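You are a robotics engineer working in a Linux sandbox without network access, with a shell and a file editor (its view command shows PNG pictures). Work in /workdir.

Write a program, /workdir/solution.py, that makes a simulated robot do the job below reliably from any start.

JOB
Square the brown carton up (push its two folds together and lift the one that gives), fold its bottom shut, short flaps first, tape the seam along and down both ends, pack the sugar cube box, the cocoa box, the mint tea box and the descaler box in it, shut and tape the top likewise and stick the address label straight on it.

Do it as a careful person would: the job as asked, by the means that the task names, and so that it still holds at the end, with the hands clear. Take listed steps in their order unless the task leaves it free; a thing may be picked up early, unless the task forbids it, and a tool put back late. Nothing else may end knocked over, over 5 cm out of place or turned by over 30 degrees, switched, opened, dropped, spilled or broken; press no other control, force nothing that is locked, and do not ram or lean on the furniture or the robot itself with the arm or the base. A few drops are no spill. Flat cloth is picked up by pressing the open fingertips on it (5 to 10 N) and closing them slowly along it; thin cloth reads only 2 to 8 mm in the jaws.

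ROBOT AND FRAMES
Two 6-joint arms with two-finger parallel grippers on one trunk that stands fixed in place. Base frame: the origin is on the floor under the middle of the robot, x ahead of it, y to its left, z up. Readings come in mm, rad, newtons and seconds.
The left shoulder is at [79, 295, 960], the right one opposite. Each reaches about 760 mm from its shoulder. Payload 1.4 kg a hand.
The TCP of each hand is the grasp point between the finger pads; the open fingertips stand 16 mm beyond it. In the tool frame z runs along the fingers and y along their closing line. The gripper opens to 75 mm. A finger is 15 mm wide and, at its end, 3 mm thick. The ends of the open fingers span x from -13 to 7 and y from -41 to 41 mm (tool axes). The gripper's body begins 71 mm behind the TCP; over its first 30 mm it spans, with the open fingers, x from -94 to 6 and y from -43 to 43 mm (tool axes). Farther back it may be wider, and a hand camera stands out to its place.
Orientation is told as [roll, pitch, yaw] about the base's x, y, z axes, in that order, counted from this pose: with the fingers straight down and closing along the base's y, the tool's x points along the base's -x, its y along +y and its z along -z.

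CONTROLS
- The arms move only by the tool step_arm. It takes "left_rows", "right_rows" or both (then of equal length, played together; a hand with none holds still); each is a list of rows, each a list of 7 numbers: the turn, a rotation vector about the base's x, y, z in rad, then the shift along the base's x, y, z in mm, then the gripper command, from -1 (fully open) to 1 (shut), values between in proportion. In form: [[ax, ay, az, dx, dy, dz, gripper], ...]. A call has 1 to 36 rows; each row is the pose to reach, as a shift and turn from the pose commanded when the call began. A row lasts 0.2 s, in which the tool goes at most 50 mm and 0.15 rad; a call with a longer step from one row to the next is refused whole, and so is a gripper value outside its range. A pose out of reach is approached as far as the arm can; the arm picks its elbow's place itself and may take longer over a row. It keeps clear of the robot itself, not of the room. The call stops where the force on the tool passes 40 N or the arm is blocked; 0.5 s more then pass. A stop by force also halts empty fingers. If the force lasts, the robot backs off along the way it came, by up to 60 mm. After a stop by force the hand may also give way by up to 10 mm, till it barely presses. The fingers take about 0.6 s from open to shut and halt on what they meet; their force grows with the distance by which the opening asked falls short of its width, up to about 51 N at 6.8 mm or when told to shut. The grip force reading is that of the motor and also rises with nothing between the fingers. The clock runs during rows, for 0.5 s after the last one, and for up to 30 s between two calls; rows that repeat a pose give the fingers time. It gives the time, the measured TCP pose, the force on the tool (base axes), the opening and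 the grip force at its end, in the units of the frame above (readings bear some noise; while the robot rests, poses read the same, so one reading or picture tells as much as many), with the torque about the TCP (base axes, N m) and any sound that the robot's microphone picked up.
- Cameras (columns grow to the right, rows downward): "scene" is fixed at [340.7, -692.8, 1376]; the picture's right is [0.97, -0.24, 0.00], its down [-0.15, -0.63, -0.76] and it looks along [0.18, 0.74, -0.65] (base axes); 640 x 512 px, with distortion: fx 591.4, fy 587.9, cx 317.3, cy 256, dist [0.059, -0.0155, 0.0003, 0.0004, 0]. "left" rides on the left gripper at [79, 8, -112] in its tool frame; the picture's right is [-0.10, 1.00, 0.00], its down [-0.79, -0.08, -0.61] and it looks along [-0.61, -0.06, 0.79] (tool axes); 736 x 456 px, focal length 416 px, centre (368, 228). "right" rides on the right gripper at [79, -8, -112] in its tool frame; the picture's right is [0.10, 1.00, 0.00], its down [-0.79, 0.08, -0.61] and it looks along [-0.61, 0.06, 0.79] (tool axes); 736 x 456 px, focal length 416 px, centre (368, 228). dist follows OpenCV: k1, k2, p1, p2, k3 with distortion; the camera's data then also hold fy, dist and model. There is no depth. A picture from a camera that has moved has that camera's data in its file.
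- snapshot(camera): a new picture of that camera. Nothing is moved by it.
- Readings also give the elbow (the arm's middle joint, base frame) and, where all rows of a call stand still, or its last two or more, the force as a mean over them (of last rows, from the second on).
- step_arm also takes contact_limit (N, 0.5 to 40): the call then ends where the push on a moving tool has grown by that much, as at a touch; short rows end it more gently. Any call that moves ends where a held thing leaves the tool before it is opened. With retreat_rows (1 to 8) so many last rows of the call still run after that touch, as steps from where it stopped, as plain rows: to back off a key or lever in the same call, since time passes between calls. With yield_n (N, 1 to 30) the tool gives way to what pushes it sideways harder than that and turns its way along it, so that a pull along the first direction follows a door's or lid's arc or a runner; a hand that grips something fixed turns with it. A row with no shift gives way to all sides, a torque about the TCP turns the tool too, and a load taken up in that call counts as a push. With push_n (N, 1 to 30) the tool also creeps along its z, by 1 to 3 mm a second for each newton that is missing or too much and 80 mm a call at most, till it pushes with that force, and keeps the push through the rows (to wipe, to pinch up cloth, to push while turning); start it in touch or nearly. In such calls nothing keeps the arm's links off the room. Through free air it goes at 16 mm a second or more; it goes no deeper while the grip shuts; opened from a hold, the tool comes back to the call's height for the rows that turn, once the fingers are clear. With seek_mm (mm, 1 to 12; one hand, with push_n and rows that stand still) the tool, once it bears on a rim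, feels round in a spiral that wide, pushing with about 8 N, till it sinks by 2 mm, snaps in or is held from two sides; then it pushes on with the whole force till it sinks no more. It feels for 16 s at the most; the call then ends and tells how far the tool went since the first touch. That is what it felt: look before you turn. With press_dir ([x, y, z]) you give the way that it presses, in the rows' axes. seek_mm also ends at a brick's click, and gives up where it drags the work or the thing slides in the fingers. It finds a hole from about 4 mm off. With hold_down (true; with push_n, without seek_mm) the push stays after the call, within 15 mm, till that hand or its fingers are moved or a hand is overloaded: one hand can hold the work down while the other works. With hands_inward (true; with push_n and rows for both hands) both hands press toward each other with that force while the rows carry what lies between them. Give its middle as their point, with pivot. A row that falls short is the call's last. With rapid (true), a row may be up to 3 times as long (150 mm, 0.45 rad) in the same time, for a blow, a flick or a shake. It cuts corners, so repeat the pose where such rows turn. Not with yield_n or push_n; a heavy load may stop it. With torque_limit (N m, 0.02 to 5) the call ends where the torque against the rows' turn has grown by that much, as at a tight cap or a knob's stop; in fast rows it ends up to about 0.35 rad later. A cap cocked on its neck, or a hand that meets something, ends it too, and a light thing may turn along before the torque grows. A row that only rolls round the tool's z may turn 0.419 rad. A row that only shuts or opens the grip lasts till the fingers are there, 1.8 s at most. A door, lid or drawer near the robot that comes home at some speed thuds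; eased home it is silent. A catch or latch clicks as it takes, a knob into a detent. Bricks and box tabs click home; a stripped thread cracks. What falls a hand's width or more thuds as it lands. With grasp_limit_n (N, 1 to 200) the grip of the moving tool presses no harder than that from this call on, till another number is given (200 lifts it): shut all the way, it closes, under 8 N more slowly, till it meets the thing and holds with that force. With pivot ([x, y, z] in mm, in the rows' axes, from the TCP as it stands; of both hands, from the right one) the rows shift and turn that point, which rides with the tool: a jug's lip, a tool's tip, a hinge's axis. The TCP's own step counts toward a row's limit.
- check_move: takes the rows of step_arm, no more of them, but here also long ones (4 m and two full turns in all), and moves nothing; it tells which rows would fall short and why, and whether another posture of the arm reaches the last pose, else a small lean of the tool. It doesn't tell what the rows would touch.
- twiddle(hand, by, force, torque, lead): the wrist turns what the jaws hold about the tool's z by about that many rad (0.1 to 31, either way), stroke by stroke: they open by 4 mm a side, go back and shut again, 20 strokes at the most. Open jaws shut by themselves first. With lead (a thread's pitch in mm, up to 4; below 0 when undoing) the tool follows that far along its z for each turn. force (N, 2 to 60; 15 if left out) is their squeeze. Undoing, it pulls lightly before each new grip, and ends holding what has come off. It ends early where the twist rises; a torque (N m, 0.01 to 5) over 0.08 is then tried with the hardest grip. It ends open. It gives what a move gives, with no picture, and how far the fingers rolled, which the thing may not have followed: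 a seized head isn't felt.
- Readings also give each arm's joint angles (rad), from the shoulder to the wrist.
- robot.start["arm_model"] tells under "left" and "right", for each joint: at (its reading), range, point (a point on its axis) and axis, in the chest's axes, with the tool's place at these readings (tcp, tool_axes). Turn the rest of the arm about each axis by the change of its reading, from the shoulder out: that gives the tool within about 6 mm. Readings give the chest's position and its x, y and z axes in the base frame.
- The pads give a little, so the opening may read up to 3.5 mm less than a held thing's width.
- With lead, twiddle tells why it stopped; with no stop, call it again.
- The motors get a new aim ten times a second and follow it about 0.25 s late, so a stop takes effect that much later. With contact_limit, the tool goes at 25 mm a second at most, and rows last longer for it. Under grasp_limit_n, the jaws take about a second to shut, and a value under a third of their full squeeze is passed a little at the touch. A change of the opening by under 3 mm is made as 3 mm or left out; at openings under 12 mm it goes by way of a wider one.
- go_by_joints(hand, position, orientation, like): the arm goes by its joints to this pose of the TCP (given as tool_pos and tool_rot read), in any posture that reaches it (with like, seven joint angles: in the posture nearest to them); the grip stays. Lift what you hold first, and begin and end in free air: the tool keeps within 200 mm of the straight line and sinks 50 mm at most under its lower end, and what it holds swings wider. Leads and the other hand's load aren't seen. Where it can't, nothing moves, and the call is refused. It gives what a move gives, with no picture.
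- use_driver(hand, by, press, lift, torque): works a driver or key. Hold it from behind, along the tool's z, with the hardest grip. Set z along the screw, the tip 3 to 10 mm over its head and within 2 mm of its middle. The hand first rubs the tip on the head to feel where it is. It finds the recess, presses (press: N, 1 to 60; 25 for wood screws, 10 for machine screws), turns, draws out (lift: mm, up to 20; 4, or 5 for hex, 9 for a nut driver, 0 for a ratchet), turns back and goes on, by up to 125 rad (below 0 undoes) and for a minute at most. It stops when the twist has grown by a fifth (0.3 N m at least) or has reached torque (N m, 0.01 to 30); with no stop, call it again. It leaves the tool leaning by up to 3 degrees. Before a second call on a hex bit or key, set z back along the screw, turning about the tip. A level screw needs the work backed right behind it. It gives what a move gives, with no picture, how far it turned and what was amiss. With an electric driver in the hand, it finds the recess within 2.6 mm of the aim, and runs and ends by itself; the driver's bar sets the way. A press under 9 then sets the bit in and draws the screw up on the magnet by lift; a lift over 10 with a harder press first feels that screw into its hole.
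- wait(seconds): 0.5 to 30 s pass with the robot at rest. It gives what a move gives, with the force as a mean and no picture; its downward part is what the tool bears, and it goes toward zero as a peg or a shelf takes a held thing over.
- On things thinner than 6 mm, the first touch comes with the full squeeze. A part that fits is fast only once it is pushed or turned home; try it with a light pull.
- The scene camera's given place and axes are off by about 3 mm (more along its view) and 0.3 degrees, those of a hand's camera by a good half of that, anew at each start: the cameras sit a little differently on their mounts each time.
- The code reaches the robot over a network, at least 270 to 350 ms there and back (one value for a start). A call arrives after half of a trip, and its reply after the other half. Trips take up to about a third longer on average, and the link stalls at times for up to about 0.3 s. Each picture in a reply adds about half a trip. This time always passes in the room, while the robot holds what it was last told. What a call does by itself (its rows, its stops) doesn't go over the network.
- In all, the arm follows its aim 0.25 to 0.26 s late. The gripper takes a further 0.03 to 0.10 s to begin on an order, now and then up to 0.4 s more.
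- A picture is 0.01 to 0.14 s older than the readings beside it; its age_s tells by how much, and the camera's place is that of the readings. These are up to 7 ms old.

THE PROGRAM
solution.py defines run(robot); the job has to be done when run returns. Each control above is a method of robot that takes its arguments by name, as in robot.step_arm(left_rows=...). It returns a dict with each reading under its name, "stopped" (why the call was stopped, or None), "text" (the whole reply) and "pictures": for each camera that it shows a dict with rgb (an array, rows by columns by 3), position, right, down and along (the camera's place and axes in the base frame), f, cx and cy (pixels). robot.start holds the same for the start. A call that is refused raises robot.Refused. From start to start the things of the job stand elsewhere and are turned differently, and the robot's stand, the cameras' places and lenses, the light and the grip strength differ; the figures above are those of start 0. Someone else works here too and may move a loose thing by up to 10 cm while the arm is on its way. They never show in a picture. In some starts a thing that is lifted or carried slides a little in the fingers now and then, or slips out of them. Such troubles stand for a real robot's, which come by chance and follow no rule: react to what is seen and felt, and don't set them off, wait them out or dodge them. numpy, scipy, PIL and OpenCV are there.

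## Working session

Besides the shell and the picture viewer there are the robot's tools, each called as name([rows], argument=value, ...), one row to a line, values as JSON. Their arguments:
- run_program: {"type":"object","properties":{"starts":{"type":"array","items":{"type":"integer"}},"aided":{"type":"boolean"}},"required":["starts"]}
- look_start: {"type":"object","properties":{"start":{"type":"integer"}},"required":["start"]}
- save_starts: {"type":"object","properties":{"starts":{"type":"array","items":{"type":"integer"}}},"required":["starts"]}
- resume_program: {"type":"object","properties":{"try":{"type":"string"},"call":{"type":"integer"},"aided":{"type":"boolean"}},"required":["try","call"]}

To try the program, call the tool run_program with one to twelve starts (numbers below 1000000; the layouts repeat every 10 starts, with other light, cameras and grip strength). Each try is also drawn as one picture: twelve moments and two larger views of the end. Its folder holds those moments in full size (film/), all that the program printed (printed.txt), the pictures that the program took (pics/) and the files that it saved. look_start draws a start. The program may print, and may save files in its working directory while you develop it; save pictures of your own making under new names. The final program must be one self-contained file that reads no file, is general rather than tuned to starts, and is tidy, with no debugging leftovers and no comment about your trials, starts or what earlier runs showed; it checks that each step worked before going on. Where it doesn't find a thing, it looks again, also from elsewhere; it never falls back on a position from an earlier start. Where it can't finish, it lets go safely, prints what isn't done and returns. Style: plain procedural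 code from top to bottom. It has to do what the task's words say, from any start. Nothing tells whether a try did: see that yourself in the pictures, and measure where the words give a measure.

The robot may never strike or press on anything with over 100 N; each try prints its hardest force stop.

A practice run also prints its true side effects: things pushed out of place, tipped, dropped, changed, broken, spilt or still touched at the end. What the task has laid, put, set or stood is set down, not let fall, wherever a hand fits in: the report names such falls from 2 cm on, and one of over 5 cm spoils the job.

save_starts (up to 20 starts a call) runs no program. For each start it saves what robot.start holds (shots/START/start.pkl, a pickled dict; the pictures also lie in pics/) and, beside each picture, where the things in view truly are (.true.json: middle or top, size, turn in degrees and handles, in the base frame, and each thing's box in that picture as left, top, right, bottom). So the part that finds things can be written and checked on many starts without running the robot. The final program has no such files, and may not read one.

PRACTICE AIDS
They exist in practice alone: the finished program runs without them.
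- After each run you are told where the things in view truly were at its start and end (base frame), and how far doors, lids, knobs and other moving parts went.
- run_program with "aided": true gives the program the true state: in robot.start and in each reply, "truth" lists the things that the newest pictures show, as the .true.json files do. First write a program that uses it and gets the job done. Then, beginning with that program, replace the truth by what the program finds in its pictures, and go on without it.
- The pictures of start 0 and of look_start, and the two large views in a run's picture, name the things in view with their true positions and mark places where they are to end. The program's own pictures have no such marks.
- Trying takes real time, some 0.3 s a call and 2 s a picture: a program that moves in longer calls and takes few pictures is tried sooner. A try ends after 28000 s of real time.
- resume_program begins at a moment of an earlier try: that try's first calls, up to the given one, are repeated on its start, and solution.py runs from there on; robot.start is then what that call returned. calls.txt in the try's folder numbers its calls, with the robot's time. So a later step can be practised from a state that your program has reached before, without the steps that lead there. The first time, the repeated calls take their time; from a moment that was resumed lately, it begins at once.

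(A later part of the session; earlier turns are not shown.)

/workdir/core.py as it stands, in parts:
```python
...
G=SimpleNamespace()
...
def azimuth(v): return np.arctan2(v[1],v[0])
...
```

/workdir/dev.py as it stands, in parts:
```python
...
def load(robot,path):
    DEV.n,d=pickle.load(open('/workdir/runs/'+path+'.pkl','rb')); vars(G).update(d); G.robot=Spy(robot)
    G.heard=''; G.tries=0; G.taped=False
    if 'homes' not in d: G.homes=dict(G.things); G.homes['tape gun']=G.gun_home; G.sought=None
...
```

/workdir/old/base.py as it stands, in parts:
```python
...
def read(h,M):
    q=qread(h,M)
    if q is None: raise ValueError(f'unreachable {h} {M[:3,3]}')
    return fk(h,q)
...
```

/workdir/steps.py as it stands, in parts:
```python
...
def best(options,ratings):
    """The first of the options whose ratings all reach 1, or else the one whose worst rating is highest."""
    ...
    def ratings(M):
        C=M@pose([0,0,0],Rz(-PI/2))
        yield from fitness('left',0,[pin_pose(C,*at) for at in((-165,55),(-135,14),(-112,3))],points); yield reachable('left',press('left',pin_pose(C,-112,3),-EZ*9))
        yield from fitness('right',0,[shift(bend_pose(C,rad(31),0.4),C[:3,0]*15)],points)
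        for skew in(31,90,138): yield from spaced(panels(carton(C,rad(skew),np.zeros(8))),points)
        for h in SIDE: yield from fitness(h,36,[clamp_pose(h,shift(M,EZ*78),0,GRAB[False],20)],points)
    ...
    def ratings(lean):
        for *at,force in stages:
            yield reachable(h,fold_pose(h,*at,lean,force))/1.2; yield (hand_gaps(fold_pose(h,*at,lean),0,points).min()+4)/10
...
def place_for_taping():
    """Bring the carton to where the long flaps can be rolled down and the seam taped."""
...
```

```bash
cd /workdir && cat sight.py
```

```text
#### The things
CARD=3.2
# The angle of a flap that is held down level.
SHUT=PI/2
BOXES={'sugar cube box':('blue',(88,52,36)),'cocoa box':('red',(90,50,40)),'mint tea box':('green',(75,54,40)),'descaler box':('yellow',(80,46,30))}
# The gun's frame has its origin in the roller, x from the handle to the roller and z along the roller.
HUB=np.array([-105.5,59,0])
GUN_BALLS=np.array([(0,0,0,30),(-50,15,0,38),(-105,59,0,62),(-180,32,0,22),(-230,32,0,22),(-280,32,0,22)],float)
GUN_SOLIDS=[block((-295,20,-15),(-160,45,15)),block((-60,-14,-29),(14,45,29)),*[ap(pose(HUB,Rz(a)),block((-51,-21,-29),(51,21,29))) for a in np.arange(4)*PI/4]]
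GUN_RED=[block((-295,22,-13),(-165,43,13)),HUB+[(36*np.cos(a),36*np.sin(a),26) for a in np.arange(20)*PI/10]]
# The leaflet's frame lies in the middle of its front edge, the label's in its middle.
LEAFLET=slab(np.array([0,-210,0]),(134,0,265),(0,420,0),(2,0,-1))
LABEL=block((-57,-38,-0.2),(57,38,0.2))
FEEDER=block((-35,-61,-75),(86,61,0))
def appearance(name):
    """A thing's colour, the parts that show it, and the height of its frame."""
    if name in BOXES:
        size=G.sizes[name]; return BOXES[name][0],[block(-size/2,size/2)],TABLE+size[2]/2
    return {'tape gun':('red',GUN_RED,779),'label':('white',[LABEL],825),'leaflet':('white',[LEAFLET],TABLE)}[name]
def solids(name):
    """Slabs that hold a thing, where it stands."""
    if name=='tape gun': parts=GUN_SOLIDS
    elif name=='beyond the boxes': parts=[block((250,0,0),(700,60,95))]
    elif name=='label': parts=[FEEDER,LABEL]
    elif name=='feeder': parts=[FEEDER]
    else: parts=appearance(name)[1]
    return ap(G.things[name],parts)
def carton(frame,skew,flaps):
    """A state of the carton.

    The frame lies in the middle of the front wall's outside, with x along that wall, y from bottom to top and z inward.
    The skew is the angle between front and side wall. The flaps are front, right, back and left, first at the bottom.
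    """
    return SimpleNamespace(frame=frame,skew=skew,flaps=np.array(flaps,float))
def centre(c): return np.array([75*np.cos(c.skew),0,CARD+75*np.sin(c.skew)])
def panels(c):
    """The four walls and eight flaps as slabs."""
    side=np.array([np.cos(c.skew),0,np.sin(c.skew)])*150; folds=np.array([[-105,0,CARD],[105,0,CARD]]); folds=np.r_[folds,folds[::-1]+side]
    slabs=np.zeros((12,8,3))
    for i,(a,b) in enumerate(zip(folds,np.roll(folds,-1,0))):
        along=unit(b-a); out=np.array([along[2],0,-along[0]]); half=47. if i%2 else 50.5
        slabs[i]=slab(a-EY*half,b-a,EY*2*half,out*CARD)
        for k,end in((i,-EY),(i+4,EY)):
            cos,sin=np.cos(c.flaps[k]),np.sin(c.flaps[k]); face=out*cos+end*sin
            slabs[4+k]=slab(a+along*3+end*half+(out-face)*CARD/2,b-a-6*along,(end*cos-out*sin)*76.3,face*CARD)
    return ap(c.frame,slabs)
def middle(c=None):
    """Upright frame in the carton's middle, with y along its long walls toward the robot's left."""
    c=c or G.carton; y=unit(c.frame[:3,0]*[1,1,0]); y*=np.sign(y[1])
    return pose(ap(c.frame,centre(c)),np.c_[np.cross(y,EZ),y,EZ])
def placed(M,c=None):
    """The carton as it would be with its middle at M."""
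    c=c or G.carton; return carton(M@inv(middle(c))@c.frame,c.skew,c.flaps)
def lying(c): return abs(c.frame[2,1])<0.5
def upper_flaps(c):
    """Numbers of the flaps at the upper end of the standing carton: the near and far long one, the left and right short one."""
    first=0 if c.frame[2,1]<0 else 4; at=ap(inv(middle(c)),panels(carton(c.frame,c.skew,np.zeros(8))).mean(1))[4+first:8+first]
    return first+np.array([at[:,0].argmin(),at[:,0].argmax(),at[:,1].argmax(),at[:,1].argmin()])
def folded(flaps,angle,c=None):
    """The carton as it would be with these flaps at this angle."""
    c=carton(**vars(c or G.carton)); c.flaps[flaps]=angle; return c
def flat(frame): return carton(frame,rad(2.2),np.zeros(8))

#### Pictures
# Shares of red, green and blue once a camera is balanced so that the card reads CARD_COLOUR.
CARD_COLOUR=np.array([1.25,1.03,0.77])
HUES={'white':(.325,.333,.342),'card':(.41,.338,.252),'tape':(.5,.335,.165),'red':(.55,.23,.22),'yellow':(.46,.39,.15),'green':(.23,.46,.31),'blue':(.17,.29,.54),'teal':(.15,.41,.44)}
# For each colour, the mix of the channels in which its edges stand out.
CONTRAST={'white':(0,0,.4),'card':(1,0,-1),'red':(1,-1,0),'yellow':(.5,.5,-1),'green':(-.5,1,-.5),'blue':(-.5,-.5,1)}
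def mount(h):
    """Nominal pose of a hand's camera in its tool frame."""
    along=unit([-0.61,-0.06*SIDE[h],0.79]); down=unit(np.cross(along,[-0.1*SIDE[h],1,0]))
    return pose([79,8*SIDE[h],-112],np.c_[np.cross(down,along),down,along])
def camera_pose(p,errors=None):
    e=G.errors[p['name']] if errors is None else errors
    return p['given']@nudge(e) if p['name']=='scene' else posed(p['name'],p['joints'],e)@p['given']@nudge(e[12:])
def project(p,points):
    Q=ap(inv(p['pose']),points); z=np.maximum(Q[...,2],5); x=Q[...,0]/z; y=Q[...,1]/z
    k1,k2,p1,p2,k3=p.get('dist',np.zeros(5)); r=np.minimum(x*x+y*y,1.5); g=1+r*(k1+r*(k2+r*k3))
    x,y=x*g+2*p1*x*y+p2*(r+2*x*x),y*g+p1*(r+2*y*y)+2*p2*x*y
    return np.stack([x*p['f']+p['cx'],y*p.get('fy',p['f'])+p['cy']],-1)-0.5
def depth(p,points): return ap(inv(p['pose']),points)[...,2]
def lookup(image,pixels):
    """The image's values at these pixels; zero beyond its border."""
    u=np.rint(pixels).astype(int); size=np.array(image.shape[1::-1]); v=np.clip(u,0,size-1)
    return image[v[...,1],v[...,0]]*(u==v).all(-1)
def paint(p,parts,balls=()):
    """Where convex parts and balls show in a picture."""
    mask=np.zeros(p['rgb'].shape[:2],'u1')
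    for part in parts:
        if depth(p,part).min()>15: cv2.fillConvexPoly(mask,cv2.convexHull(np.clip(project(p,part),-5e3,5e3).astype('i4')),1)
    for ball in balls:
        z=depth(p,ball[:3])
        if z>ball[3]: cv2.circle(mask,project(p,ball[:3]).astype(int).tolist(),int(1.15*ball[3]*p['f']/z),1,-1)
    return mask
def arm_shadow(p,h,q):
    """What an arm and its load hide in a picture."""
    M=posed(h,q); parts=hand_parts(width(h)); balls=carried(h,M)
    if p['name']==h: parts=parts[:7]
    else: balls=np.r_[balls,links(h,q),[np.r_[shoulder(h),55]]]
    return paint(p,[ap(M,part) for part in parts],balls)
def snap(name):
    """A new picture, with its camera's true pose and the pixels that the arms leave open."""
    p=G.robot.snapshot(camera=name)['pictures'][name]; p['name']=name; p['given']=pose(p['position'],np.c_[p['right'],p['down'],p['along']])
    if name in SIDE: p['given']=inv(reading(name))@p['given']; p['joints']=joints(name)
    p['pose']=camera_pose(p); grow=9 if name=='scene' else 21
    p['open']=cv2.dilate(sum(arm_shadow(p,h,joints(h)) for h in SIDE),np.ones((grow,grow),'u1'))==0
    keep_picture(p)
    return p
def balanced(p,blur): return cv2.GaussianBlur(p['rgb'].astype('f4'),(0,0),blur)*G.gains[p['name']].astype('f4')
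def coloured(p,colour):
    """Where a picture has this colour."""
    image=balanced(p,1.)+0.03; shares=image/image.sum(2,keepdims=True)
    nearest=cdist(shares.reshape(-1,3),list(HUES.values())).argmin(1).reshape(shares.shape[:2]); names=list(HUES)
    if colour=='white': return (nearest==0)&(image.min(2)>1.25)
    return np.isin(nearest,[names.index(n) for n in(('card','tape') if colour=='card' else(colour,))])
def share(p,colour,parts):
    """How much of what a picture shows of these parts has this colour."""
    inside=(paint(p,parts)>0)&p['open']; return coloured(p,colour)[inside].sum()/(inside.sum()+1)
def outline(p,parts,step):
    """Points along the outline of convex parts: the corners that each lies between, how far along, and its outward normal."""
    corners=np.concatenate(parts); pixels=project(p,corners); first=np.cumsum([0]+[len(part) for part in parts])
    hulls=[a+cv2.convexHull(pixels[a:b].astype('f4'),returnPoints=False)[:,0] for a,b in zip(first,first[1:])]
    i=np.concatenate(hulls); j=np.concatenate([np.roll(hull,-1) for hull in hulls]); run=pixels[j]-pixels[i]
    normals=np.c_[run[:,1],-run[:,0]]/np.maximum(norm(run,axis=1,keepdims=True),1e-9)
    counts=np.rint(norm(corners[j]-corners[i],axis=1)/step).astype(int); edge=np.repeat(np.arange(len(i)),counts)
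    t=np.concatenate([(np.arange(n)+0.5)/max(n,1) for n in counts])[:,None]; points=corners[i[edge]]*(1-t)+corners[j[edge]]*t
    keep=depth(p,points)>40; starts=np.cumsum([0]+[len(hull) for hull in hulls[:-1]])
    for out in(1.5,3,6):
        beyond=(project(p,points)+normals[edge]*out)@normals.T-(normals*pixels[i]).sum(1)
        keep&=np.maximum.reduceat(beyond,starts,axis=1).min(1)>0
    return i[edge][keep],j[edge][keep],t[keep],normals[edge][keep]
def between(parts,i,j,t):
    corners=np.concatenate(parts); return corners[i]*(1-t)+corners[j]*t
def search(pictures,colour,shape,span,step,turns):
    """The slide (dx, dy, turn) at which shape(dx, dy, turn) best frames the colour."""
    maps=[(p,coloured(p,colour)*p['open'],p['open']) for p in pictures]; best=np.zeros(3)
    for span,step,turns in((span,step,turns),(step*1.5,step/2,np.linspace(-1,1,5)*np.ptp(turns)/len(turns))):
        grid=np.array([(x,y,0) for x,y in product(np.arange(-span,span+1,step),repeat=2)]); found=[]
        for turn in best[2]+turns:
            parts=shape(best[0],best[1],turn); score=np.zeros(len(grid))
            for p,mask,seen in maps:
                i,j,t,normals=outline(p,parts,8); some=slice(None,None,1+len(i)//70); points=between(parts,i,j,t)[some]
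                if not len(points): continue
                out=normals[some]@p['pose'][:3,:2].T*step*0.8
                inner,outer=(project(p,grid[:,None]+points+side*out) for side in(-1,1))
                both=lookup(seen,inner)&lookup(seen,outer)
                score+=(both*(lookup(mask,inner)*1.2-0.2-lookup(mask,outer))).mean(1)
            found.append((score.max(),*(best[:2]+grid[score.argmax(),:2]),turn))
        best=np.array(max(found)[1:])
    return best
def edges(contrast,pixels,normals,radius):
    """Along each normal, the place where the contrast falls most steeply, and whether it is an edge."""
    offsets=np.arange(-radius-1,radius+1.1,0.5); at=(pixels[:,None]+normals[:,None]*offsets[:,None]).astype('f4')
    profile=cv2.remap(contrast,at[...,0],at[...,1],cv2.INTER_LINEAR,borderMode=cv2.BORDER_REPLICATE)
    fall=profile[:,:-4]-profile[:,4:]; offsets=offsets[2:-2]
    k=np.clip((fall*(1-0.3*abs(offsets)/radius)).argmax(1),1,len(offsets)-2); a,b,c=(fall[np.arange(len(k)),k+d] for d in(-1,0,1))
    offset=offsets[k]+0.25*np.clip((a-c)/np.minimum(a-2*b+c,-1e-6),-2,2)
    return pixels+normals*offset[:,None],b>0.07
def refine(pictures,colour,shape,start,spread,radii):
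    """Fit shape(*x) to the edges in the pictures, x being within about spread of start; the radii of the search are in mm.

    Returns x, the share of the outline that is in view, the share of that which meets an edge, and how well x is known.
    """
    contrasts=[balanced(p,0.7)@np.float32(CONTRAST[colour]) for p in pictures]; x=np.array(start,float)
    def misfit(x,matches):
        parts=shape(*x); off=np.concatenate([((project(p,between(parts,*where))-edge)*normals).sum(1)/slack for p,where,edge,normals,slack in matches])
        return np.r_[np.sign(off)*np.sqrt(np.log1p(off**2)),(x-start)/spread]
    for radius in radii:
        parts=shape(*x); matches=[]; whole=seen=0; step=np.clip(np.ptp(np.concatenate(parts),axis=0).max()/30,3,7)
        for p,contrast in zip(pictures,contrasts):
            i,j,t,normals=outline(p,parts,step); points=between(parts,i,j,t); pixels=project(p,points); whole+=len(i)
            shown=lookup(p['open'],pixels+normals*3)&lookup(p['open'],pixels-normals*3); seen+=shown.sum()
            if not shown.any(): continue
            reach=max(2.5,radius*p['f']/np.median(depth(p,points)))
            edge,real=edges(contrast,pixels,normals,reach); ok=shown&real&lookup(p['open'],edge)
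            matches.append((p,(i[ok],j[ok],t[ok]),edge[ok],normals[ok],reach/4))
        if sum(len(m[2]) for m in matches)<12: return SimpleNamespace(x=x,seen=seen/max(whole,1),agree=0.,known=np.diag(1/np.square(spread)))
        fit=least_squares(misfit,x,x_scale=spread,max_nfev=12,args=(matches,)); x=fit.x
    return SimpleNamespace(x=x,seen=seen/whole,agree=(abs(fit.fun[:-len(x)])<1.33).sum()/seen,known=fit.jac.T@fit.jac)
def doubt(fit):
    """Standard error of a fitted slide, in mm on a lever of 100 mm."""
    return norm(np.sqrt(np.diag(np.linalg.inv(fit.known))[:3])*[1,1,100])
def behind_things(p,place,spared='carton'):
    """The picture with those pixels shut that things nearer than a place may hide."""
    parts=[part for name in G.things if name!=spared for part in solids(name)]+list(panels(G.carton) if spared!='carton' else [])
    nearer=[part for part in parts if norm(part.mean(0)-p['pose'][:3,3])<norm(place-p['pose'][:3,3])]
    return dict(p,open=p['open']&(cv2.dilate(paint(p,nearer),np.ones((5,5),'u1'))==0))
def locate(name,pictures,guess,span,turn):
    """A thing's pose within span and turn of a guess, or None."""
    colour,parts,height=appearance(name); guess=shift(guess,EZ*(height-guess[2,3])); pivot=np.concatenate(parts).mean(0)
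    def shape(*x): return [ap(slid(guess,*x,pivot),part) for part in parts]
    size=np.ptp(np.concatenate(parts),axis=0).max(); step=20 if name=='leaflet' else 9
    start=search(pictures,colour,shape,span,step,np.linspace(-turn,turn,3+int(turn*size/step/1.5)))
    pictures=[behind_things(p,ap(slid(guess,*start,pivot),pivot),name) for p in pictures]
    fit=refine(pictures,colour,shape,start,[30,30,0.4],(step*1.2,step/2,3,2))
    fill=max(share(p,colour,shape(*fit.x)) for p in pictures)
    log('  locate',name,[p['name'] for p in pictures],fit.x,'seen %.2f agree %.2f fill %.2f doubt %.1f'%(fit.seen,fit.agree,fill,doubt(fit)))
    if fit.agree>(0.6 if name in BOXES else 0.45) and fill>0.45 and fit.seen>0.3 and doubt(fit)<4: return slid(guess,*fit.x,pivot)
    return None
def hidden(p,points,slabs):
    """Which points lie behind one of the slabs in a picture."""
    behind=np.zeros(points.shape[:-1],bool)
    for s in slabs:
        axes=np.linalg.inv(s[[4,2,1]]-s[0]); eye=(p['pose'][:3,3]-s[0])@axes; ray=(points-s[0])@axes-eye+1e-9; a,b=-eye/ray,(1-eye)/ray
        behind|=np.minimum(a,b).max(-1)<np.minimum(np.maximum(a,b).min(-1),0.997)
    return behind
def rims(slabs):
    """Points along the three free edges of each of these flaps."""
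    corners=(slabs[:,[0,2,6,4]]+slabs[:,[1,3,7,5]])/2; t=np.linspace(0.1,0.9,16)[:,None]
    return corners[:,:3,None]*(1-t)+corners[:,1:,None]*t
def flap_support(p,c,flap,turns):
    """For each of these angles of a flap, the length of its rim that a picture bears out less the length that it belies."""
    points=rims(np.array([panels(folded(flap,turn,c))[4+flap] for turn in turns])); pixels=project(p,points); others=np.delete(panels(c),4+flap,0)
    run=pixels[:,:,-1:]-pixels[:,:,:1]; length=norm(run,axis=3); normals=run[...,::-1]*[1,-1]/length[...,None]
    at=pixels[...,None,:]+normals[...,None,:]*np.array([-2,0,2.])[:,None]; card=lookup(coloured(p,'card'),at).any(-1); at=at.reshape(-1,3,2).astype('f4')
    profile=cv2.remap(np.log(balanced(p,0.8).sum(2)+0.6),at[...,0],at[...,1],cv2.INTER_LINEAR); a,b,d=profile.T.reshape(3,*card.shape)
    edge=np.minimum(np.maximum(abs(a-d),1.5*(np.minimum(a,d)-b))/0.2,1)*card
    near=cv2.polylines(np.zeros(p['open'].shape,'u1'),project(p,rims(others[4:])[:,:,[0,-1]]).reshape(-1,2,2).clip(-5e3,5e3).astype('i4'),False,1,7)
    shown=lookup(p['open']&(near==0),pixels)&~hidden(p,points,others)
    return (shown*(edge-0.3)*length).mean(2).sum(1)*depth(p,c.frame[:3,3])/p['f']
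def fit_carton(pictures,c,span,rigid=False):
    """Fit a state of the carton to the pictures: its place, its skew unless that is known and, where it stands, its upper flaps."""
    loose=[] if lying(c) else [flap for flap in upper_flaps(c) if c.flaps[flap]!=SHUT]; place=ap(c.frame,centre(c))
    def state(dx,dy,turn,skew=0.,*bends):
        new=carton(slid(c.frame,dx,dy,turn,centre(c)),max(c.skew+skew,0.03),c.flaps); new.flaps[loose[:len(bends)]]+=bends
        return new
    def shape(*x): return panels(state(*x))
    def cover(x):
        """Card within the outline less all else within it, in square mm."""
        parts=shape(*x); return sum((paint(p,parts)*weight).sum() for p,weight in zip(pictures,weights))/len(pictures)
    pictures=[behind_things(p,place) for p in pictures]
    for p in pictures:
        if p['name']=='scene': p['open']&=~G.drawings
    weights=[(coloured(p,'card')*2.-1)*p['open']*(depth(p,middle()[:3,3])/p['f'])**2 for p in pictures]
    x=max(np.zeros(4),np.r_[search(pictures,'card',shape,span,14,np.linspace(-0.7,0.7,15)),0],key=cover); spread=[30,30,0.3,0.002 if rigid else 0.1]
    if lying(c) and not rigid: x[3]=max(np.arange(-0.4,0.41,0.1),key=lambda skew: cover([*x[:3],skew])-700*abs(skew))
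    x=np.r_[refine(pictures,'card',shape,x,spread,(14,7)).x,np.zeros(len(loose))]
    for k,flap in enumerate(loose):
        bends=np.arange(-0.12,0.13,0.03) if c.flaps[flap]==G.carton.flaps[flap] else np.arange(-1.6,2.3,0.03)-c.flaps[flap]
        support=sum(flap_support(p,state(*x),flap,c.flaps[flap]+bends) for p in pictures)
        x[4+k]=bends[np.argmax(support-np.minimum(100*abs(bends),20+20*abs(bends)))]
        DEV.sup[k]=support
    fit=refine(pictures,'card',shape,x,spread+[0.03]*len(loose),(7,4,2.5))
    fit.carton=state(*fit.x); fit.cover=cover(fit.x); fit.good=fit.agree>0.6 and fit.seen>0.35 and doubt(fit)<3
    log('  carton',[p['name'] for p in pictures],fit.x[:2],np.degrees(fit.x[2:]),'seen %.2f agree %.2f doubt %.1f cover %.0f'%(fit.seen,fit.agree,doubt(fit),fit.cover))
    return fit

#### Looking
# Where things are first looked for, how far round that, and by how much they may be turned.
USUAL={'leaflet':((710,-80),160,0.45),'tape gun':((630,-440),170,0.6),'label':((630,220),170,0.7),**{name:((440,240),240,PI/2) for name in sorted(BOXES,reverse=True)}}
def looking(h,target,heading,elevation,distance,row=110,roll=0.):
    """Tool pose whose camera has the target in this row, above the fingers."""
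    along=Rz(heading)@Ry(elevation)@EX; right=Rz(heading)@EY
    R=np.c_[right,np.cross(along,right),along]@Rz(roll)@Rx(np.arctan2(row-228,416))
    return pose(target-along*distance,R)@inv(mount(h))
def overlook(h,target,distance,aside=0.,elevation=1.15):
    """A picture of the target from a free pose of a hand, or None where there is none."""
    things=obstacles(); heading=azimuth(target-shoulder(h))+aside
    ways=product(np.arange(-1.2,1.21,0.3),np.arange(-0.45,0.31,0.15),(1,1.2,0.85,1.45))
    for turn,rise,scale in sorted(ways,key=lambda way: abs(way[0])*0.4+abs(way[1])+abs(way[2]-1)):
        M=looking(h,target,heading+turn,elevation+rise,distance*scale)
        if room(h,M)>0.1 and M[0,3]>180 and M[2,3]>TABLE+120 and clearances(h,angles(h,M),75,things).min()>25:
            travel(**{h:M},openings={h:75}); return snap(h)
    return None
def glances(h,target,distance):
    """Pictures of the surroundings of a place, each from elsewhere."""
    for offset,aside,scale in(((0,0),0,1),((0,0),0.7,1.3),((80,0),-0.7,1.3),((-80,80),0,1.3),((-80,-80),0,1.3),((80,80),0,1.3)):
        p=overlook(h,target+np.r_[offset,0],distance*scale,aside)
        if p is not None: yield p
def find(name,scene=None):
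    """Find a thing in a picture of the scene, or else with a hand's camera."""
    place,span,turn=USUAL[name]; guess=G.things.get(name,pose([*place,TABLE])); h='right' if name in('tape gun','leaflet') else 'left'
    target=ap(guess,np.concatenate(appearance(name)[1]).mean(0)); M=locate(name,[scene or snap('scene')],guess,span,turn)
    if M is None:
        for p in glances(h,target,350):
            M=locate(name,[p],guess,span,turn)
            if M is not None: break
    require(M is not None,f'the {name} is not to be seen'); G.things[name]=M; compare(name)
def spot(name,h):
    """Take a thing's place anew from a hand close over it. It must still be about where it was."""
    M=locate(name,[snap(h)],G.things[name],20,0.2); G.sought=name
    require(M is not None and alike(M,G.things[name],25,0.25),f'the {name} is not where it was'); G.things[name]=M; compare(name)
def inspect(name,h,point,distance):
    """Take a thing's place anew from a hand's camera that looks at a point of it."""
    for _ in range(3):
        before=G.things[name]; p=overlook(h,ap(before,point),distance); require(p is not None,f'the {name} is out of reach')
        M=locate(name,[p],before,60,0.45)
        if M is None: park(h); find(name); continue
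        G.things[name]=M; compare(name)
        if norm(ap(M,point)-ap(before,point))<40: return
    raise Trouble(f'the {name} is not to be seen from near')
def see_carton(*states,span=130,retreat=True):
    """Find the carton, which is in one of these states. Where it is hidden and the arms may retreat, look again and from elsewhere."""
    def judge(pictures):
        fit=max((fit_carton(pictures,c,span,not retreat) for c in states),key=lambda fit: fit.cover+2e4*fit.agree)
        if fit.good: G.carton=fit.carton; compare('carton')
        return fit.good
    if judge([snap('scene')]) or not retreat: return
    park(); scene=snap('scene')
    if judge([scene]): return
    for h in SIDE:
        for p in glances(h,ap(states[0].frame,centre(states[0])),450):
            if judge([scene,p]): return
        park(h)
    raise Trouble('the carton is not to be seen')
def confirm_carton():
    """With the hands about to touch it, check that the carton has not been moved meanwhile."""
    fit=fit_carton([snap('scene')],G.carton,130,True); same=alike(middle(fit.carton),middle(),8+3*G.tries,0.07+0.02*G.tries); compare('carton',fit.carton)
    require(same or not fit.good and fit.seen<0.5,'the carton is not where it was')
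def choose_parking(p):
    """For each arm, the posture out of the way that hides least of the table from the scene camera."""
    table=paint(p,[block((280,-430,TABLE),(660,330,TABLE+150))])
    postures=[np.r_[swing,bends,PI/2,0] for swing in(-0.9,-1.4,-0.4) for bends in((0,1.7,1.2),(-0.5,2.1,1.2))]
    for h in SIDE: G.park[h]=min(postures,key=lambda q: (arm_shadow(p,h,q)&table).sum()+400*abs(q[0]+0.9))
def survey():
    """Find the flat carton and all the other things."""
    park(); p=snap('scene'); G.drawings=np.zeros_like(p['open']); G.things.clear()
    see_carton(G.carton or flat(pose([470,-30,TABLE],Rz(-PI/2))),span=200); G.carton=flat(G.carton.frame); balance(p,G.carton)
    for name in USUAL: find(name,p)
    G.homes=dict(G.things); G.table_front=np.concatenate([panels(G.carton),*map(solids,BOXES)])[...,0].min()
    G.things['beyond the boxes']=pose([0,max(G.things[name][1,3] for name in BOXES)+120,TABLE])
    drawn=coloured(p,'card')&(paint(p,solids('leaflet'))>0)
    G.drawings=cv2.dilate(drawn.astype('u1'),np.ones((5,5),'u1'))>0
def balance(p,c):
    """Set a camera's colours by the card."""
    G.gains[p['name']]=CARD_COLOUR/np.median(p['rgb'][(paint(p,panels(c))>0)&p['open']],0)

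#### Calibration
# Expected size of an arm's errors: six joint offsets, then shift and turn of its base and of its camera.
ARM_SPREAD=np.array([2.5,6,6,8,6,8,10,5,4,1.5,3,1.5,2,2,3,0.8,0.8,0.8])
SCENE_SPREAD=np.array([3,3,6,1,1,1])
def aloft(h,q):
    """Whether a hand is well above all that stands on the table, and over the middle of it."""
    points=ap(forward(h,q),np.concatenate(hand_parts(75)))
    return points[:,2].min()>TABLE+100 and 170<points[:,0].min() and points[:,0].max()<630 and (points[:,1]*SIDE[h]).min()>-280
def calibration_views(h,p,count):
    """Postures from which a hand's camera sees the flat carton, chosen to tell most about the arm's errors."""
    random=np.random.default_rng(1); parts=panels(G.carton); options=[]
    for _ in range(4000):
        target=ap(G.carton.frame,[*random.uniform([0,-70],[150,70]),0])
        turn,*way=random.uniform([-1.7,0.7,230,70,-0.9],[1.7,1.7,430,150,0.9])
        M=looking(h,target,azimuth(target-shoulder(h))+turn,*way)
        if room(h,M)<0.12 or not aloft(h,angles(h,M)): continue
        q=angles(h,M); view=dict(p,pose=M@mount(h)); i,j,t,normals=outline(view,parts,20); points=between(parts,i,j,t); pixels=project(view,points)
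        shown=lookup(p['open'],pixels)
        def moved(camera): return ((project(dict(p,pose=camera),points)-pixels)*normals).sum(1)[shown]
        own=np.array([moved(view['pose']@nudge(d)) for d in np.eye(6)])
        if shown.mean()<0.4 or np.linalg.eigvalsh(own@own.T)[0]<0.04: continue
        effect=np.array([moved(posed(h,q,G.errors[h]+d)@mount(h)@nudge(d[12:])) for d in np.diag(ARM_SPREAD)/10])
        options.append((q,effect@effect.T*3))
        if len(options)==80: break
    known=np.eye(18); chosen=[]
    for _ in range(min(count,len(options))):
        q,gain=options.pop(np.argmax([np.linalg.slogdet(known+gain)[1] for _,gain in options])); known=known+gain; chosen.append(q)
    return chosen
def resect(p,radii):
    """A camera's pose in the flat carton's frame from one picture, with the weights that it deserves; or None."""
    given=inv(G.carton.frame)@p['pose']; parts=panels(flat(np.eye(4)))
    fit=refine([p],'card',lambda *x: ap(p['pose']@inv(given@nudge(x)),parts),np.zeros(6),[40]*6,radii)
    if fit.agree<0.7: return None
    noise=np.linalg.inv(fit.known)*(2.5/4)**-2+np.diag([.5,.5,.5,1,1,1])*(0.02 if p['name']=='scene' else 0.3)
    return p,given@nudge(fit.x),np.linalg.cholesky(np.linalg.inv(noise)).T*0.6
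def adjust(sightings):
    """Fit the errors of both arms and of the scene camera, and the carton's place, to all the sightings."""
    def misfit(x):
        errors=dict(zip(('left','right','scene'),np.split(x[:42],[18,36]))); back=inv(slid(G.carton.frame,*x[42:44],x[44]/200)); terms=[]
        for p,seen,weights in sightings:
            E=inv(seen)@back@camera_pose(p,errors[p['name']]); terms.append(weights@np.r_[E[:3,3],rotvec(E[:3,:3])*200])
        return np.concatenate(terms+[x/np.r_[ARM_SPREAD,ARM_SPREAD,SCENE_SPREAD,30,30,30]])
    fit=least_squares(misfit,np.r_[G.errors['left'],G.errors['right'],G.errors['scene'],0,0,0],loss='cauchy' if len(sightings)>6 else 'soft_l1',f_scale=2.5,max_nfev=15); x=fit.x
    G.errors=dict(zip(('left','right','scene'),np.split(x[:42],[18,36]))); G.carton=flat(slid(G.carton.frame,*x[42:44],x[44]/200))
    for h in SIDE: G.aim[h]=posed(h,G.q[h])
    log('  adjust',len(sightings),'rms %.2f'%np.sqrt(np.mean(fit.fun**2)))
def calibrate():
    """Learn where the arms and cameras truly are by looking at the flat carton from many postures."""
    G.errors={'left':np.zeros(18),'right':np.zeros(18),'scene':np.zeros(6)}; park(); first=snap('scene')
    darkest=first['rgb'].min(2); G.gains['scene']=2.25/np.median(first['rgb'][darkest>np.percentile(darkest,93)],0)
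    G.carton=G.carton or flat(pose([470,-30,TABLE],Rz(-PI/2))); see_carton(G.carton,span=200); G.carton=flat(G.carton.frame); balance(first,G.carton)
    sightings=[s for s in[resect(behind_things(first,G.carton.frame[:3,3]),(6,4,2.5))] if s]
    for h in('right','left'):
        views=calibration_views(h,snap(h),12); before=len(sightings); log('  views',len(views))
        while views:
            q=views.pop(np.argmin([abs(q-G.q[h]).max() for q in views]))
            if not all(aloft(h,between) for between in np.linspace(G.q[h],q,10)): travel(**{h:posed(h,np.array([0.3,0.2,1.5,1.2,PI/2,0]))})
            travel(**{h:posed(h,q)}); p=snap(h)
            if len(sightings)==before: balance(p,G.carton)
            sighting=resect(p,(40,24,12,6,3,2))
            if sighting:
                sightings.append(sighting); balance(p,G.carton)
                if len(sightings)-before<4: adjust(sightings)
        park(h); require(len(sightings)-before>=6,f'the {h} camera did not find the carton often enough'); adjust(sightings)
    fit=fit_carton([snap('scene')],G.carton,130); log('  errors',G.errors)
    require(not fit.good or alike(fit.carton.frame,G.carton.frame,8,0.04),'the carton has been moved')
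```

```bash
cd /workdir && cat dry.py dryall.sh an.py brief.sh tp.py; ls runs | tail -30
```

```text
import os,sys,json,glob
os.makedirs('/workdir/tmp/dry',exist_ok=True)
for f in ('core','sight','steps','main','dev'): exec(compile(open(f'/workdir/{f}.py').read(),f'/workdir/{f}.py','exec'))
os.chdir('/workdir/tmp/dry')
V='-v' in sys.argv; NOTES=[]
def log(*a):
    s=' '.join(map(str,a))
    if V: print(s)
    if 'best of' in s and float(s.split()[3])<0.6 and 'fold_lean' not in s or 'lack' in s and 'gap' in s and float(s.split()[-3])<12: NOTES.append(s.strip().replace('best of rated ','').split('.<')[0])
def layout(k):
    T={}
    for s in range(k,50,10):
        for f in glob.glob(f'/workdir/shots/{s}/pics/*.true.json'):
            d=json.load(open(f)); d=d if isinstance(d,list) else d.get('things',d)
            for t in d: T[t['name']]=t
    return T
def leaflet(k,name='leaflet'):
    path=f'/workdir/tmp/dry/{name}{k}.npy'
    for j in range(k,50,10):
        if os.path.exists(path): break
        s=pickle.load(open(f'/workdir/shots/{j}/start.pkl','rb')); G.last=s; G.robot=SimpleNamespace(snapshot=lambda camera: s); p=real_snap('scene')
        balance(p,G.carton); M=locate(name,[p],pose([*USUAL[name][0],TABLE]),*USUAL[name][1:])
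        if M is not None: np.save(path,M)
    if not os.path.exists(path): print('MISSING',k,name); return {2:pose([614,269,825],Rz(0))}[k]
    return np.load(path)
real_snap,real_play,real_require=snap,play,require
real_press=press; PLAIN={}
def press(h,M,force,point=TIP):
    P=real_press(h,M,force,point); PLAIN[P.tobytes()]=M; return P
real_move=move
def move(stride,turn=None,hold=0,openings={},**goals):
    goals={h:way if isinstance(way,list) else [way] for h,way in goals.items()}
    line=sys._getframe(1).f_lineno
    for h,way in goals.items(): worst('room',room(h,*way),h+f' pressed line {line} #{np.argmin([room(h,M) for M in way])}')
    return real_move(stride,turn,hold,openings,**{h:[P if G.held[h] and h=='right' else PLAIN.get(P.tobytes(),P) for P in way] for h,way in goals.items()})
class Mock:
    Refused=KeyError; start=None
    def step_arm(s,**k): return dict(G.last,text='snap',stopped=None)
    def wait(s,seconds): return G.last
def here(h): return G.aim[h]
def joints(h): return G.q[h]
def width(h): return G.opening[h]
def snap(name): return dict(open=np.zeros((2,2),bool))
def settle(*a,**k): pass
def spot(*a): pass
def share(*a): return 1.
def listen(): return 'snap'
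def inspect(name,h,point,distance): overlook(h,ap(G.things[name],point),distance)
def find(*a): pass
def confirm_carton(): pass
def see_carton(*states,**k): G.carton=states[0]
def compare(*a): pass
def require(c,m):
    if not c and 'reach' in m: raise Trouble(m)
W={}
def worst(key,value,tag):
    if value<W.get(key,(1e9,))[0]: W[key]=(value,tag)
def play(paths,openings={},**options):
    paths={h:[shift(M,EZ*max(0,TABLE-ap(M,FINGER[:4])[:,2].min())) for M in path] for h,path in paths.items()}
    names=list(G.things); groups=[cloud(solids(n),12) for n in names]; points=np.concatenate(groups); first=np.cumsum([0]+[len(g) for g in groups[:-1]])
    for i in range(0,len(next(iter(paths.values()))),2):
        q=dict(G.q)
        for h in paths:
            worst('room',room(h,paths[h][i]),h); q[h]=angles(h,paths[h][i])
            if q[h] is None: raise Trouble('out of reach '+h)
        for h in paths:
            M=paths[h][i]; w=G.opening[h]; balls=np.r_[links(h,q[h]),carried(h,M)]
            gaps=np.minimum.reduceat(np.minimum((cdist(points,balls[:,:3])-balls[:,3]).min(1),hand_gaps(M,w,points)),first)
            for n,g in zip(names,gaps):
                if n not in SPARE and g<W.get('thing',(1e9,))[0]:
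                    P=groups[names.index(n)]; j=hand_gaps(M,w,P).argmin(); worst('thing',g,f'{h} {n} tcp{M[:3,3].round()} at{P[j].round()} tool{ap(inv(M),P[j]).round()}')
            worst('table',hand_height(M,w),h)
        ML=posed('left',q['left']); MR=posed('right',q['right']); V=np.concatenate(hand_parts(G.opening['right'])); V=ap(MR,np.r_[V,(V+np.roll(V,1,0))/2,(V+np.roll(V,2,0))/2,(V+np.roll(V,4,0))/2][:len(V)*4])
        o=np.r_[links('right',q['right']),carried('right',MR)]; a=links('left',q['left'])
        worst('arms',min((cdist(a[:,:3],o[:,:3])-a[:,3:]-o[:,3]).min(),hand_gaps(ML,G.opening['left'],V).min(),(hand_gaps(ML,G.opening['left'],o[:,:3])-o[:,3]).min(),(hand_gaps(MR,G.opening['right'],a[:,:3])-a[:,3]).min()),f'L{ap(inv(middle()),ML[:3,3]).round()} R{ap(inv(middle()),MR[:3,3]).round()}')
    real_play(paths,openings,**options); return 'snap'
for k in [int(a) for a in sys.argv[1:] if a.isdigit()]:
    T=layout(k); s=pickle.load(open(f'/workdir/shots/{k}/start.pkl','rb')); G.last=s; G.errors={'left':np.zeros(18),'right':np.zeros(18),'scene':np.zeros(6)}
    G.sent,G.q,G.aim,G.lag,G.trim,G.park,G.things,G.held,G.load,G.weight=({} for _ in range(10)); G.opening={h:75. for h in SIDE}; G.adrift=set(); G.heard=''; G.tries=0; G.taped=False; G.outcomes=[]
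    G.sizes={name:np.array(size,float) for name,(_,size) in BOXES.items()}; G.gains={}
    for h in SIDE: G.park[h]=np.array([-0.9,0,1.7,1.2,PI/2,0]); G.q[h]=np.delete(s[h+'_joint angles'],2); release(h)
    G.carton=flat(true_carton(T,flat(np.eye(4))).frame); F=G.carton.frame; G.carton=flat(pose([*F[:2,3],TABLE],Rz(azimuth(F[:3,0])))); G.things['leaflet']=leaflet(k); G.robot=Mock()
    for h in SIDE: G.q[h]=G.park[h]; G.aim[h]=posed(h,G.q[h]); G.sent[h]=G.aim[h]; G.lag[h]=np.zeros(6); G.trim[h]=np.zeros(6)
    for n in ('tape gun','label',*BOXES): G.things[n]=true_thing(T,n) if true_thing(T,n) is not None else leaflet(k,n); G.robot=Mock()
    G.things['beyond the boxes']=pose([0,max(G.things[name][1,3] for name in BOXES)+120,TABLE])
    G.homes=dict(G.things); G.table_front=np.concatenate([panels(G.carton),*map(solids,BOXES)])[...,0].min(); print('== layout',k,'front',G.table_front.round())
    first=2
    if os.environ.get('FROM'): load(Mock(),os.environ['FROM']); G.robot=Mock(); first=int(os.environ['FROM'].split('_')[-1])+1
    for name,step,*args in JOB[first:]:
        W.clear(); NOTES.clear(); t0=time.time(); SPARE=[a for a in args if isinstance(a,str)]+['tape gun']*('tape' in step.__name__[:4] or 'gun' in name)+['label']*('label' in name); err=''
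        try: step(*args)
        except Trouble as e: err=str(e)+str([fr.lineno for fr in traceback.extract_tb(e.__traceback__) if 'steps' in fr.filename])
        bad=[f'{key} {v:.2f} {tag}' for key,(v,tag) in W.items() if v<{'room':0.04,'thing':4,'table':3,'arms':6}[key]]; M=middle()
        if bad or NOTES or err or '-a' in sys.argv or time.time()-t0>12: print(f'  {name}: ->',M[:2,3].round(),round(np.degrees(azimuth(M[:3,1]))),'%.0fs'%(time.time()-t0),bad or '',NOTES or '',err,flush=True)
        if err or name==os.environ.get('UPTO'): break
(python3 dry.py 0 1 2 3 4 -a > tmp/d1.txt 2>&1 &  python3 dry.py 5 6 7 8 9 -a > tmp/d2.txt 2>&1; wait); cat tmp/d1.txt tmp/d2.txt | tr -s ' ' | sed 's/\. /,/g' | sed "s/\['arms -6.82 L\[-2,75,14.\] R\[ -2,-75,14.\]'\]//" | grep -v -e "-> \[[^]]*\] [0-9]* [0-9]*s *$" -e "${1:-nothing}" | cut -c1-190
for f in ('core','sight','dev'): exec(compile(open(f'/workdir/{f}.py').read(),f,'exec'))
import json
DEV.truth={}
from PIL import Image
def log(*a):
    if VERB: print(*a)
VERB=True
def fresh():
    G.__dict__.update(errors={'left':np.zeros(18),'right':np.zeros(18),'scene':np.zeros(6)},gains={},things={},carton=None,load={h:np.zeros((0,4)) for h in SIDE},sizes={n:np.array(b[1],float) for n,b in BOXES.items()})
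def shot(k,cam='scene'):
    s=pickle.load(open(f'/workdir/shots/{k}/start.pkl','rb')); fresh(); G.last=s
    G.robot=SimpleNamespace(snapshot=lambda camera: s); p=snap(cam)
    d=json.load(open(f'/workdir/shots/{k}/pics/000_{cam}.true.json')); d=d if isinstance(d,list) else d.get('things',d)
    return p,{t['name']:t for t in d},s
def L(run): return pickle.load(open(f'/workdir/runs/{run}/log.pkl','rb'))
def grid(ims,cols,out='/workdir/tmp/m.png'):
    h=max(i.shape[0] for i in ims); w=max(i.shape[1] for i in ims); rows=(len(ims)+cols-1)//cols
    W=np.zeros((h*rows,w*cols,3),'u1')
    for j,i in enumerate(ims): W[j//cols*h:j//cols*h+i.shape[0],j%cols*w:j%cols*w+i.shape[1]]=i
    Image.fromarray(W).save(out)
def gam(i,g=0.6): return (255*(i/255.)**g).astype('u1')
def draw(p,parts,img=None,col=(0,255,0)):
    if img is None: img=gam(p['rgb']); img[~p['open']]=img[~p['open']]//2+np.array([60,0,60],'u1')
    i,j,t,n=outline(p,parts,4)
    for u in project(p,between(parts,i,j,t)): cv2.circle(img,(u*4).astype(int).clip(-9999,9999).tolist(),3,col,-1,cv2.LINE_AA,2)
    return img
def small(i,f): return cv2.resize(i,None,fx=f,fy=f,interpolation=cv2.INTER_AREA)
def restore(e):
    vars(G).update(pickle.loads(e['G'])); p=dict(e['p']); n=p['rgb'].shape[:2]; p['open']=np.unpackbits(e['open'])[:n[0]*n[1]].reshape(n)>0; DEV.truth=e['truth']
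    if not hasattr(G,'drawings'): G.drawings=np.zeros((512,640),bool)
    return p
def plot(curves,size=(440,260)):
    img=np.full((size[1],size[0],3),255,'u1'); X=np.degrees(np.arange(-1.6,2.3,0.03))
    def at(x,y): return np.c_[(np.asarray(x)+95)/230*size[0],size[1]-(np.asarray(y)+100)/340*size[1]].astype('i4')
    for a in(-90,-45,0,45,90): cv2.polylines(img,[at([a,a],[-100,240])],0,(200,200,200))
    for y in(0,100): cv2.polylines(img,[at([-95,135],[y,y])],0,(200,200,200))
    for j,col in enumerate([(255,0,0),(0,160,0),(0,0,255),(0,0,0)]): cv2.polylines(img,[at(X,curves[j])],0,col)
    return img
# the log without calls and plain ratings
D=${2:-$(ls -dt runs/*/ | head -1)}; echo $D
grep -v -e '^#.*; $' -e 'best of rated 1.00' -e '^SAVED' -e '^  locate' -e '^  adjust' -e 'lack 0$' -e '^  errors' $D/dbg.txt | tr -s ' ' | cut -c1-${1:-200}
import sys,re,glob
for d in sorted(glob.glob(sys.argv[1])):
    on=0; out=[]
    for l in open(d+'/dbg.txt'):
        l=' '.join(l.split())
        if l.startswith('straddle'): on=1; out=[d[-11:],l[9:]]; cs=[]; after=0
        if not on: continue
        if l.startswith('SEE carton') and 'true sk' in l and len(out)==2: out.append(l.split('true sk')[1].split('tilt')[0])
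        if l.startswith('touch'): out.append(l)
        if l.startswith('corner'): cs.append(l); after=0
        elif l[0]=='#':
            after+=1
            if cs and after in(1,4,5) and ' R ' in l[:16] and on==1:
                m=re.search(r'R \[([^\]]*)\].*F=\[([^\]]*)\]',l); h=l.split('heard:')[1].split("'")[0] if 'heard' in l else ''
                if after==1: last=f"{cs[-1][7:]} z{m.group(1).split()[2]} F{m.group(2).split()[2]}{h}"
                else:
                    if after==4: out.append(last)
                    out.append(f"|z{m.group(1).split()[2]}{h}")
                    if after==5: on=2
        if l.startswith('seam'): out.append(l.replace('1. ','1').replace(' ','')); print(*out); on=0
103_start33
103_start34
103_start35
103_start36
103_start37
103_start38
103_start39
104_start37
105_start32
106_start32
107_start37
108_start32
109_start35
110_start40
110_start41
110_start42
110_start43
110_start44
110_start45
110_start46
110_start47
110_start48
110_start49
111_start44
112_start45
113_start44
114_start44
115_start44
116_start44
117_start45
```

```bash
cd /workdir && FROM=110_start41/st_8 UPTO='tape the seam' python3 dry.py 1 -a -v 2>&1 | grep -v corner | tail -20; grep -h ' route ' runs/110*/dbg.txt | awk '{print $4}' | sort -n | uniq -c | tail -12; grep -h ' route ' runs/110*/dbg.txt | grep -v 'lack [0-4]\b' | cut -c1-100
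```

```text
== layout 1 front 318.0
  route right 2 61 lack 0 
  straddle [ 0. 45. 52.]
  touch [-47.1  -5. ]
  route left 1 3 lack 0 
  down 84.08732069083061 9.375321447109911 ['snap', 'snap', 'snap']
  route right 3 102 lack 0 
  seam [1. 1. 1. 1. 1. 1. 1. 1. 1. 1. 1. 1. 1.]
  tape the seam: -> [ 476. -107.] 140 13s ['arms -0.30 L[-0. 47. 69.] R[  0. -39. 165.]']  
      1 67
      1 68
      1 69
      1 72
      1 77
      1 84
      1 94
      1 95
      1 112
      1 115
      1 120
      9 121
  route right 4 121 lack 6 (carton gap 19 at 3.7)
  route right 0 121 lack 25 (carton gap -57 at 0.8)
  route right 4 121 lack 21 (carton gap 5 at 3.8)
  route right 4 121 lack 5 
  route right 4 121 lack 8 (carton gap 17 at 3.7)
  route right 2 84 lack 7 (carton gap 18 at 0.2)
  route right 3 121 lack 11 (carton gap 14 at 2.7)
  route right 3 121 lack 15 (carton gap 10 at 2.7)
```

```bash
cd /workdir && sh brief.sh 220 runs/110_start49 | grep -v '^ route\|^ carton\|^ corner' | tail -50
```

```text
 SEE carton [411. -35. 804.] 148 sk 88 [ 90 90 90 90 0 -53 1 -68] err [6.6 4.5 1.5] 0.3 true sk 87 [ 90 96 90 90 0 -51 1 -68] tilt 0
 stowed -1.1778990594629022
 in slot 0.4707795849691531
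== 15 pack the mint tea box 87s 09:57:49
 SEE mint tea box [515. 202. 770.] -13 err [6.5 6.8 0. ] 0.6
 SEE carton [410. -36. 804.] 149 sk 88 [ 90 90 90 90 0 -53 1 -68] err [6.4 4.7 1.5] 0.4 true sk 87 [ 90 96 90 90 0 -51 1 -68] tilt 0
 stowed 3.10111607588226
 in slot 0.48407553551296506
== 16 pack the descaler box 90s 09:58:12
 SEE descaler box [516. 309. 765.] 37 err [9.4 1.7 0. ] 0.7
 SEE carton [409. -37. 804.] 148 sk 88 [ 90 90 90 90 0 -53 1 -68] err [5.9 4.2 1.5] 0.1 true sk 87 [ 90 92 90 90 0 -51 1 -68] tilt 0
 stowed 0.25053972856369455
 in slot 0.5554058605591108
== 17 fold the short top flaps 92s 09:58:31
 postures left [array([1.9, 0.6]), array([1.3, 1.1]), array([1.3, 0.9]), array([1.3, 0.8]), array([1.3, 0.7])]
 postures right [array([0.4, 0.9]), array([0.6, 0.9]), array([0.7, 0.8]), array([1. , 0.5]), array([1.2, 0.5])]
 SEE carton [410. -37. 804.] 148 sk 88 [ 90 90 90 90 1 -53 2 -68] err [6.6 3.8 1.4] 0.1 true sk 87 [ 90 90 90 90 0 -51 1 -68] tilt 0
#445 t=1198 
 short [array([ 3.1, 62.4, 17.4]), array([ 3.2, -76.2, 22.3])]
 SEE carton [412. -37. 804.] 148 sk 88 [90 90 90 90 1 87 0 82]
== 18 fold the far long flap 96s 09:59:11
 best of rated 0.35 @19 place_for_taping.<locals>.ratings
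 SEE carton [412. -37. 804.] 148 sk 88 [90 90 90 90 0 88 0 80] err [6.5 4.5 1.5] 0.3 true sk 87 [90 90 90 90 0 91 0 80] tilt 0
 SEE carton [ 472. -165. 804.] 131 sk 88 [90 90 90 90 1 88 0 82] err [6.6 4.6 1.6] 0.5 true sk 87 [90 90 90 90 1 88 0 82] tilt 0
 SEE carton [ 472. -165. 804.] 131 sk 88 [90 90 90 90 0 93 0 82] err [6.5 4.7 1.5] 0.3 true sk 87 [90 90 90 90 0 89 0 80] tilt 0
#477 t=1288 
 SEE carton [ 472. -165. 804.] 130 sk 88 [90 90 90 90 42 88 0 83] err [6.3 4.8 1.6] 0.2 true sk 87 [90 90 90 90 42 88 0 83] tilt 0
== 19 fold the near long flap 104s 10:00:05
 best of rated 0.35 @19 place_for_taping.<locals>.ratings
 SEE carton [ 522. -124. 804.] 120 sk 88 [90 90 90 90 42 88 0 83] err [56. 45.8 1.6] -9.5 true sk 87 [90 90 90 90 42 84 0 88] tilt 0
#491 t=1336 
 SEE carton [ 478. -168. 804.] 130 sk 89 [90 90 90 90 39 86 42 86] err [6.7 4.5 1.5] -0.1 true sk 89 [90 90 90 90 39 86 43 86] tilt 0
== 20 turn the tape gun 108s 10:00:31
== 21 tape the seam 108s 10:00:31
 best of rated 0.35 @19 place_for_taping.<locals>.ratings
 SEE tape gun [ 616. -375. 779.] 44 err [11.4 -2.9 0. ] 1.0
TROUBLE a pose is out of reach of the left arm [('tape', 1130), ('run_gun', 1107), ('travel', 292)]
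 SEE carton [ 478. -168. 804.] 130 sk 89 [90 90 90 90 39 84 42 88] err [6.8 4.5 1.5] -0.1 true sk 89 [90 90 90 90 39 84 43 88] tilt 0
 best of rated 0.35 @19 place_for_taping.<locals>.ratings
 SEE tape gun [ 615. -373. 779.] 45 err [11.6 -4.2 0. ] 0.6
TROUBLE a pose is out of reach of the left arm [('tape', 1130), ('run_gun', 1107), ('travel', 292)]
 SEE carton [ 478. -168. 804.] 130 sk 89 [90 90 90 90 39 84 42 88] err [6.8 4.4 1.5] -0.1 true sk 89 [90 90 90 90 39 84 43 88] tilt 0
 best of rated 0.35 @19 place_for_taping.<locals>.ratings
 SEE tape gun [ 612. -371. 779.] 46 err [10.2 -4. 0. ] 0.5
TROUBLE a pose is out of reach of the left arm [('tape', 1130), ('run_gun', 1107), ('travel', 292)]
 SEE carton [ 478. -167. 804.] 130 sk 89 [90 90 90 90 39 84 42 88] err [6.6 4.6 1.5] -0.1 true sk 89 [90 90 90 90 39 84 43 88] tilt 0
 best of rated 0.35 @19 place_for_taping.<locals>.ratings
 SEE tape gun [ 616. -368. 779.] 46 err [ 9.9 -4.7 0. ] 0.3
TROUBLE a pose is out of reach of the left arm [('tape', 1130), ('run_gun', 1107), ('travel', 292)]
== END 10:02:47
```

```bash
cd /workdir && cat > rate.py <<'E'
import sys
for f in ('core','sight','steps','main','dev'): exec(compile(open(f'/workdir/{f}.py').read(),f'/workdir/{f}.py','exec'))
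def log(*a): pass
class Mock: Refused=KeyError; start=None
def station(options,ratings):
    M=best(options,ratings); r=np.array(list(ratings(M)))
    print(case,M[:2,3].round(),round(np.degrees(azimuth(M[:3,1]))),[(int(i)+1,round(float(r[i]),2)) for i in np.argsort(r)[:6] if r[i]<1],'label',G.things['label'][:2,3].round(),flush=True)
import glob
for case in [p[14:-4] for k in sys.argv[1:] for p in sorted(glob.glob('/workdir/runs/'+k+'.pkl'))]:
    load(Mock(),case); place_for_taping()
E
python3 rate.py '110*/st_17' '103*/st_17' '110*/st_5'
```

```text
110_start40/st_17 [505. -85.] 140 [(38, 0.79), (12, 0.96), (30, 0.98)] label [657. 208.]
110_start42/st_17 [ 520. -115.] 140 [(38, 0.82)] label [611. 269.]
110_start43/st_17 [ 490. -100.] 135 [(3, 0.65), (12, 0.69), (30, 0.91)] label [599. 177.]
110_start46/st_17 [ 520. -115.] 140 [(12, 0.81), (38, 0.98)] label [618. 212.]
110_start47/st_17 [520. -85.] 140 [(12, 0.62), (38, 0.65), (30, 0.85)] label [687. 155.]
110_start48/st_17 [ 505. -100.] 140 [] label [555. 247.]
110_start49/st_17 [ 475. -160.] 130 [(19, 0.35), (3, 0.52), (22, 0.79)] label [607.  44.]
103_start30/st_17 [ 490. -115.] 135 [(3, 0.94)] label [661. 205.]
103_start33/st_17 [ 490. -100.] 135 [(3, 0.74), (12, 0.74), (30, 0.77)] label [599. 169.]
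103_start36/st_17 [ 520. -100.] 140 [(38, 0.81)] label [616. 214.]
103_start39/st_17 [ 505. -100.] 140 [] label [638. 232.]
110_start40/st_5 [475. -85.] 140 [] label [657. 208.]
110_start41/st_5 [ 475. -100.] 140 [] label [648. 287.]
110_start42/st_5 [ 475. -100.] 140 [] label [611. 269.]
110_start43/st_5 [475. -85.] 140 [] label [599. 177.]
110_start46/st_5 [ 475. -100.] 140 [] label [618. 212.]
110_start47/st_5 [490. -85.] 140 [(3, 0.95)] label [687. 155.]
110_start48/st_5 [475. -85.] 140 [] label [555. 247.]
110_start49/st_5 [ 475. -100.] 140 [] label [607.  44.]
```

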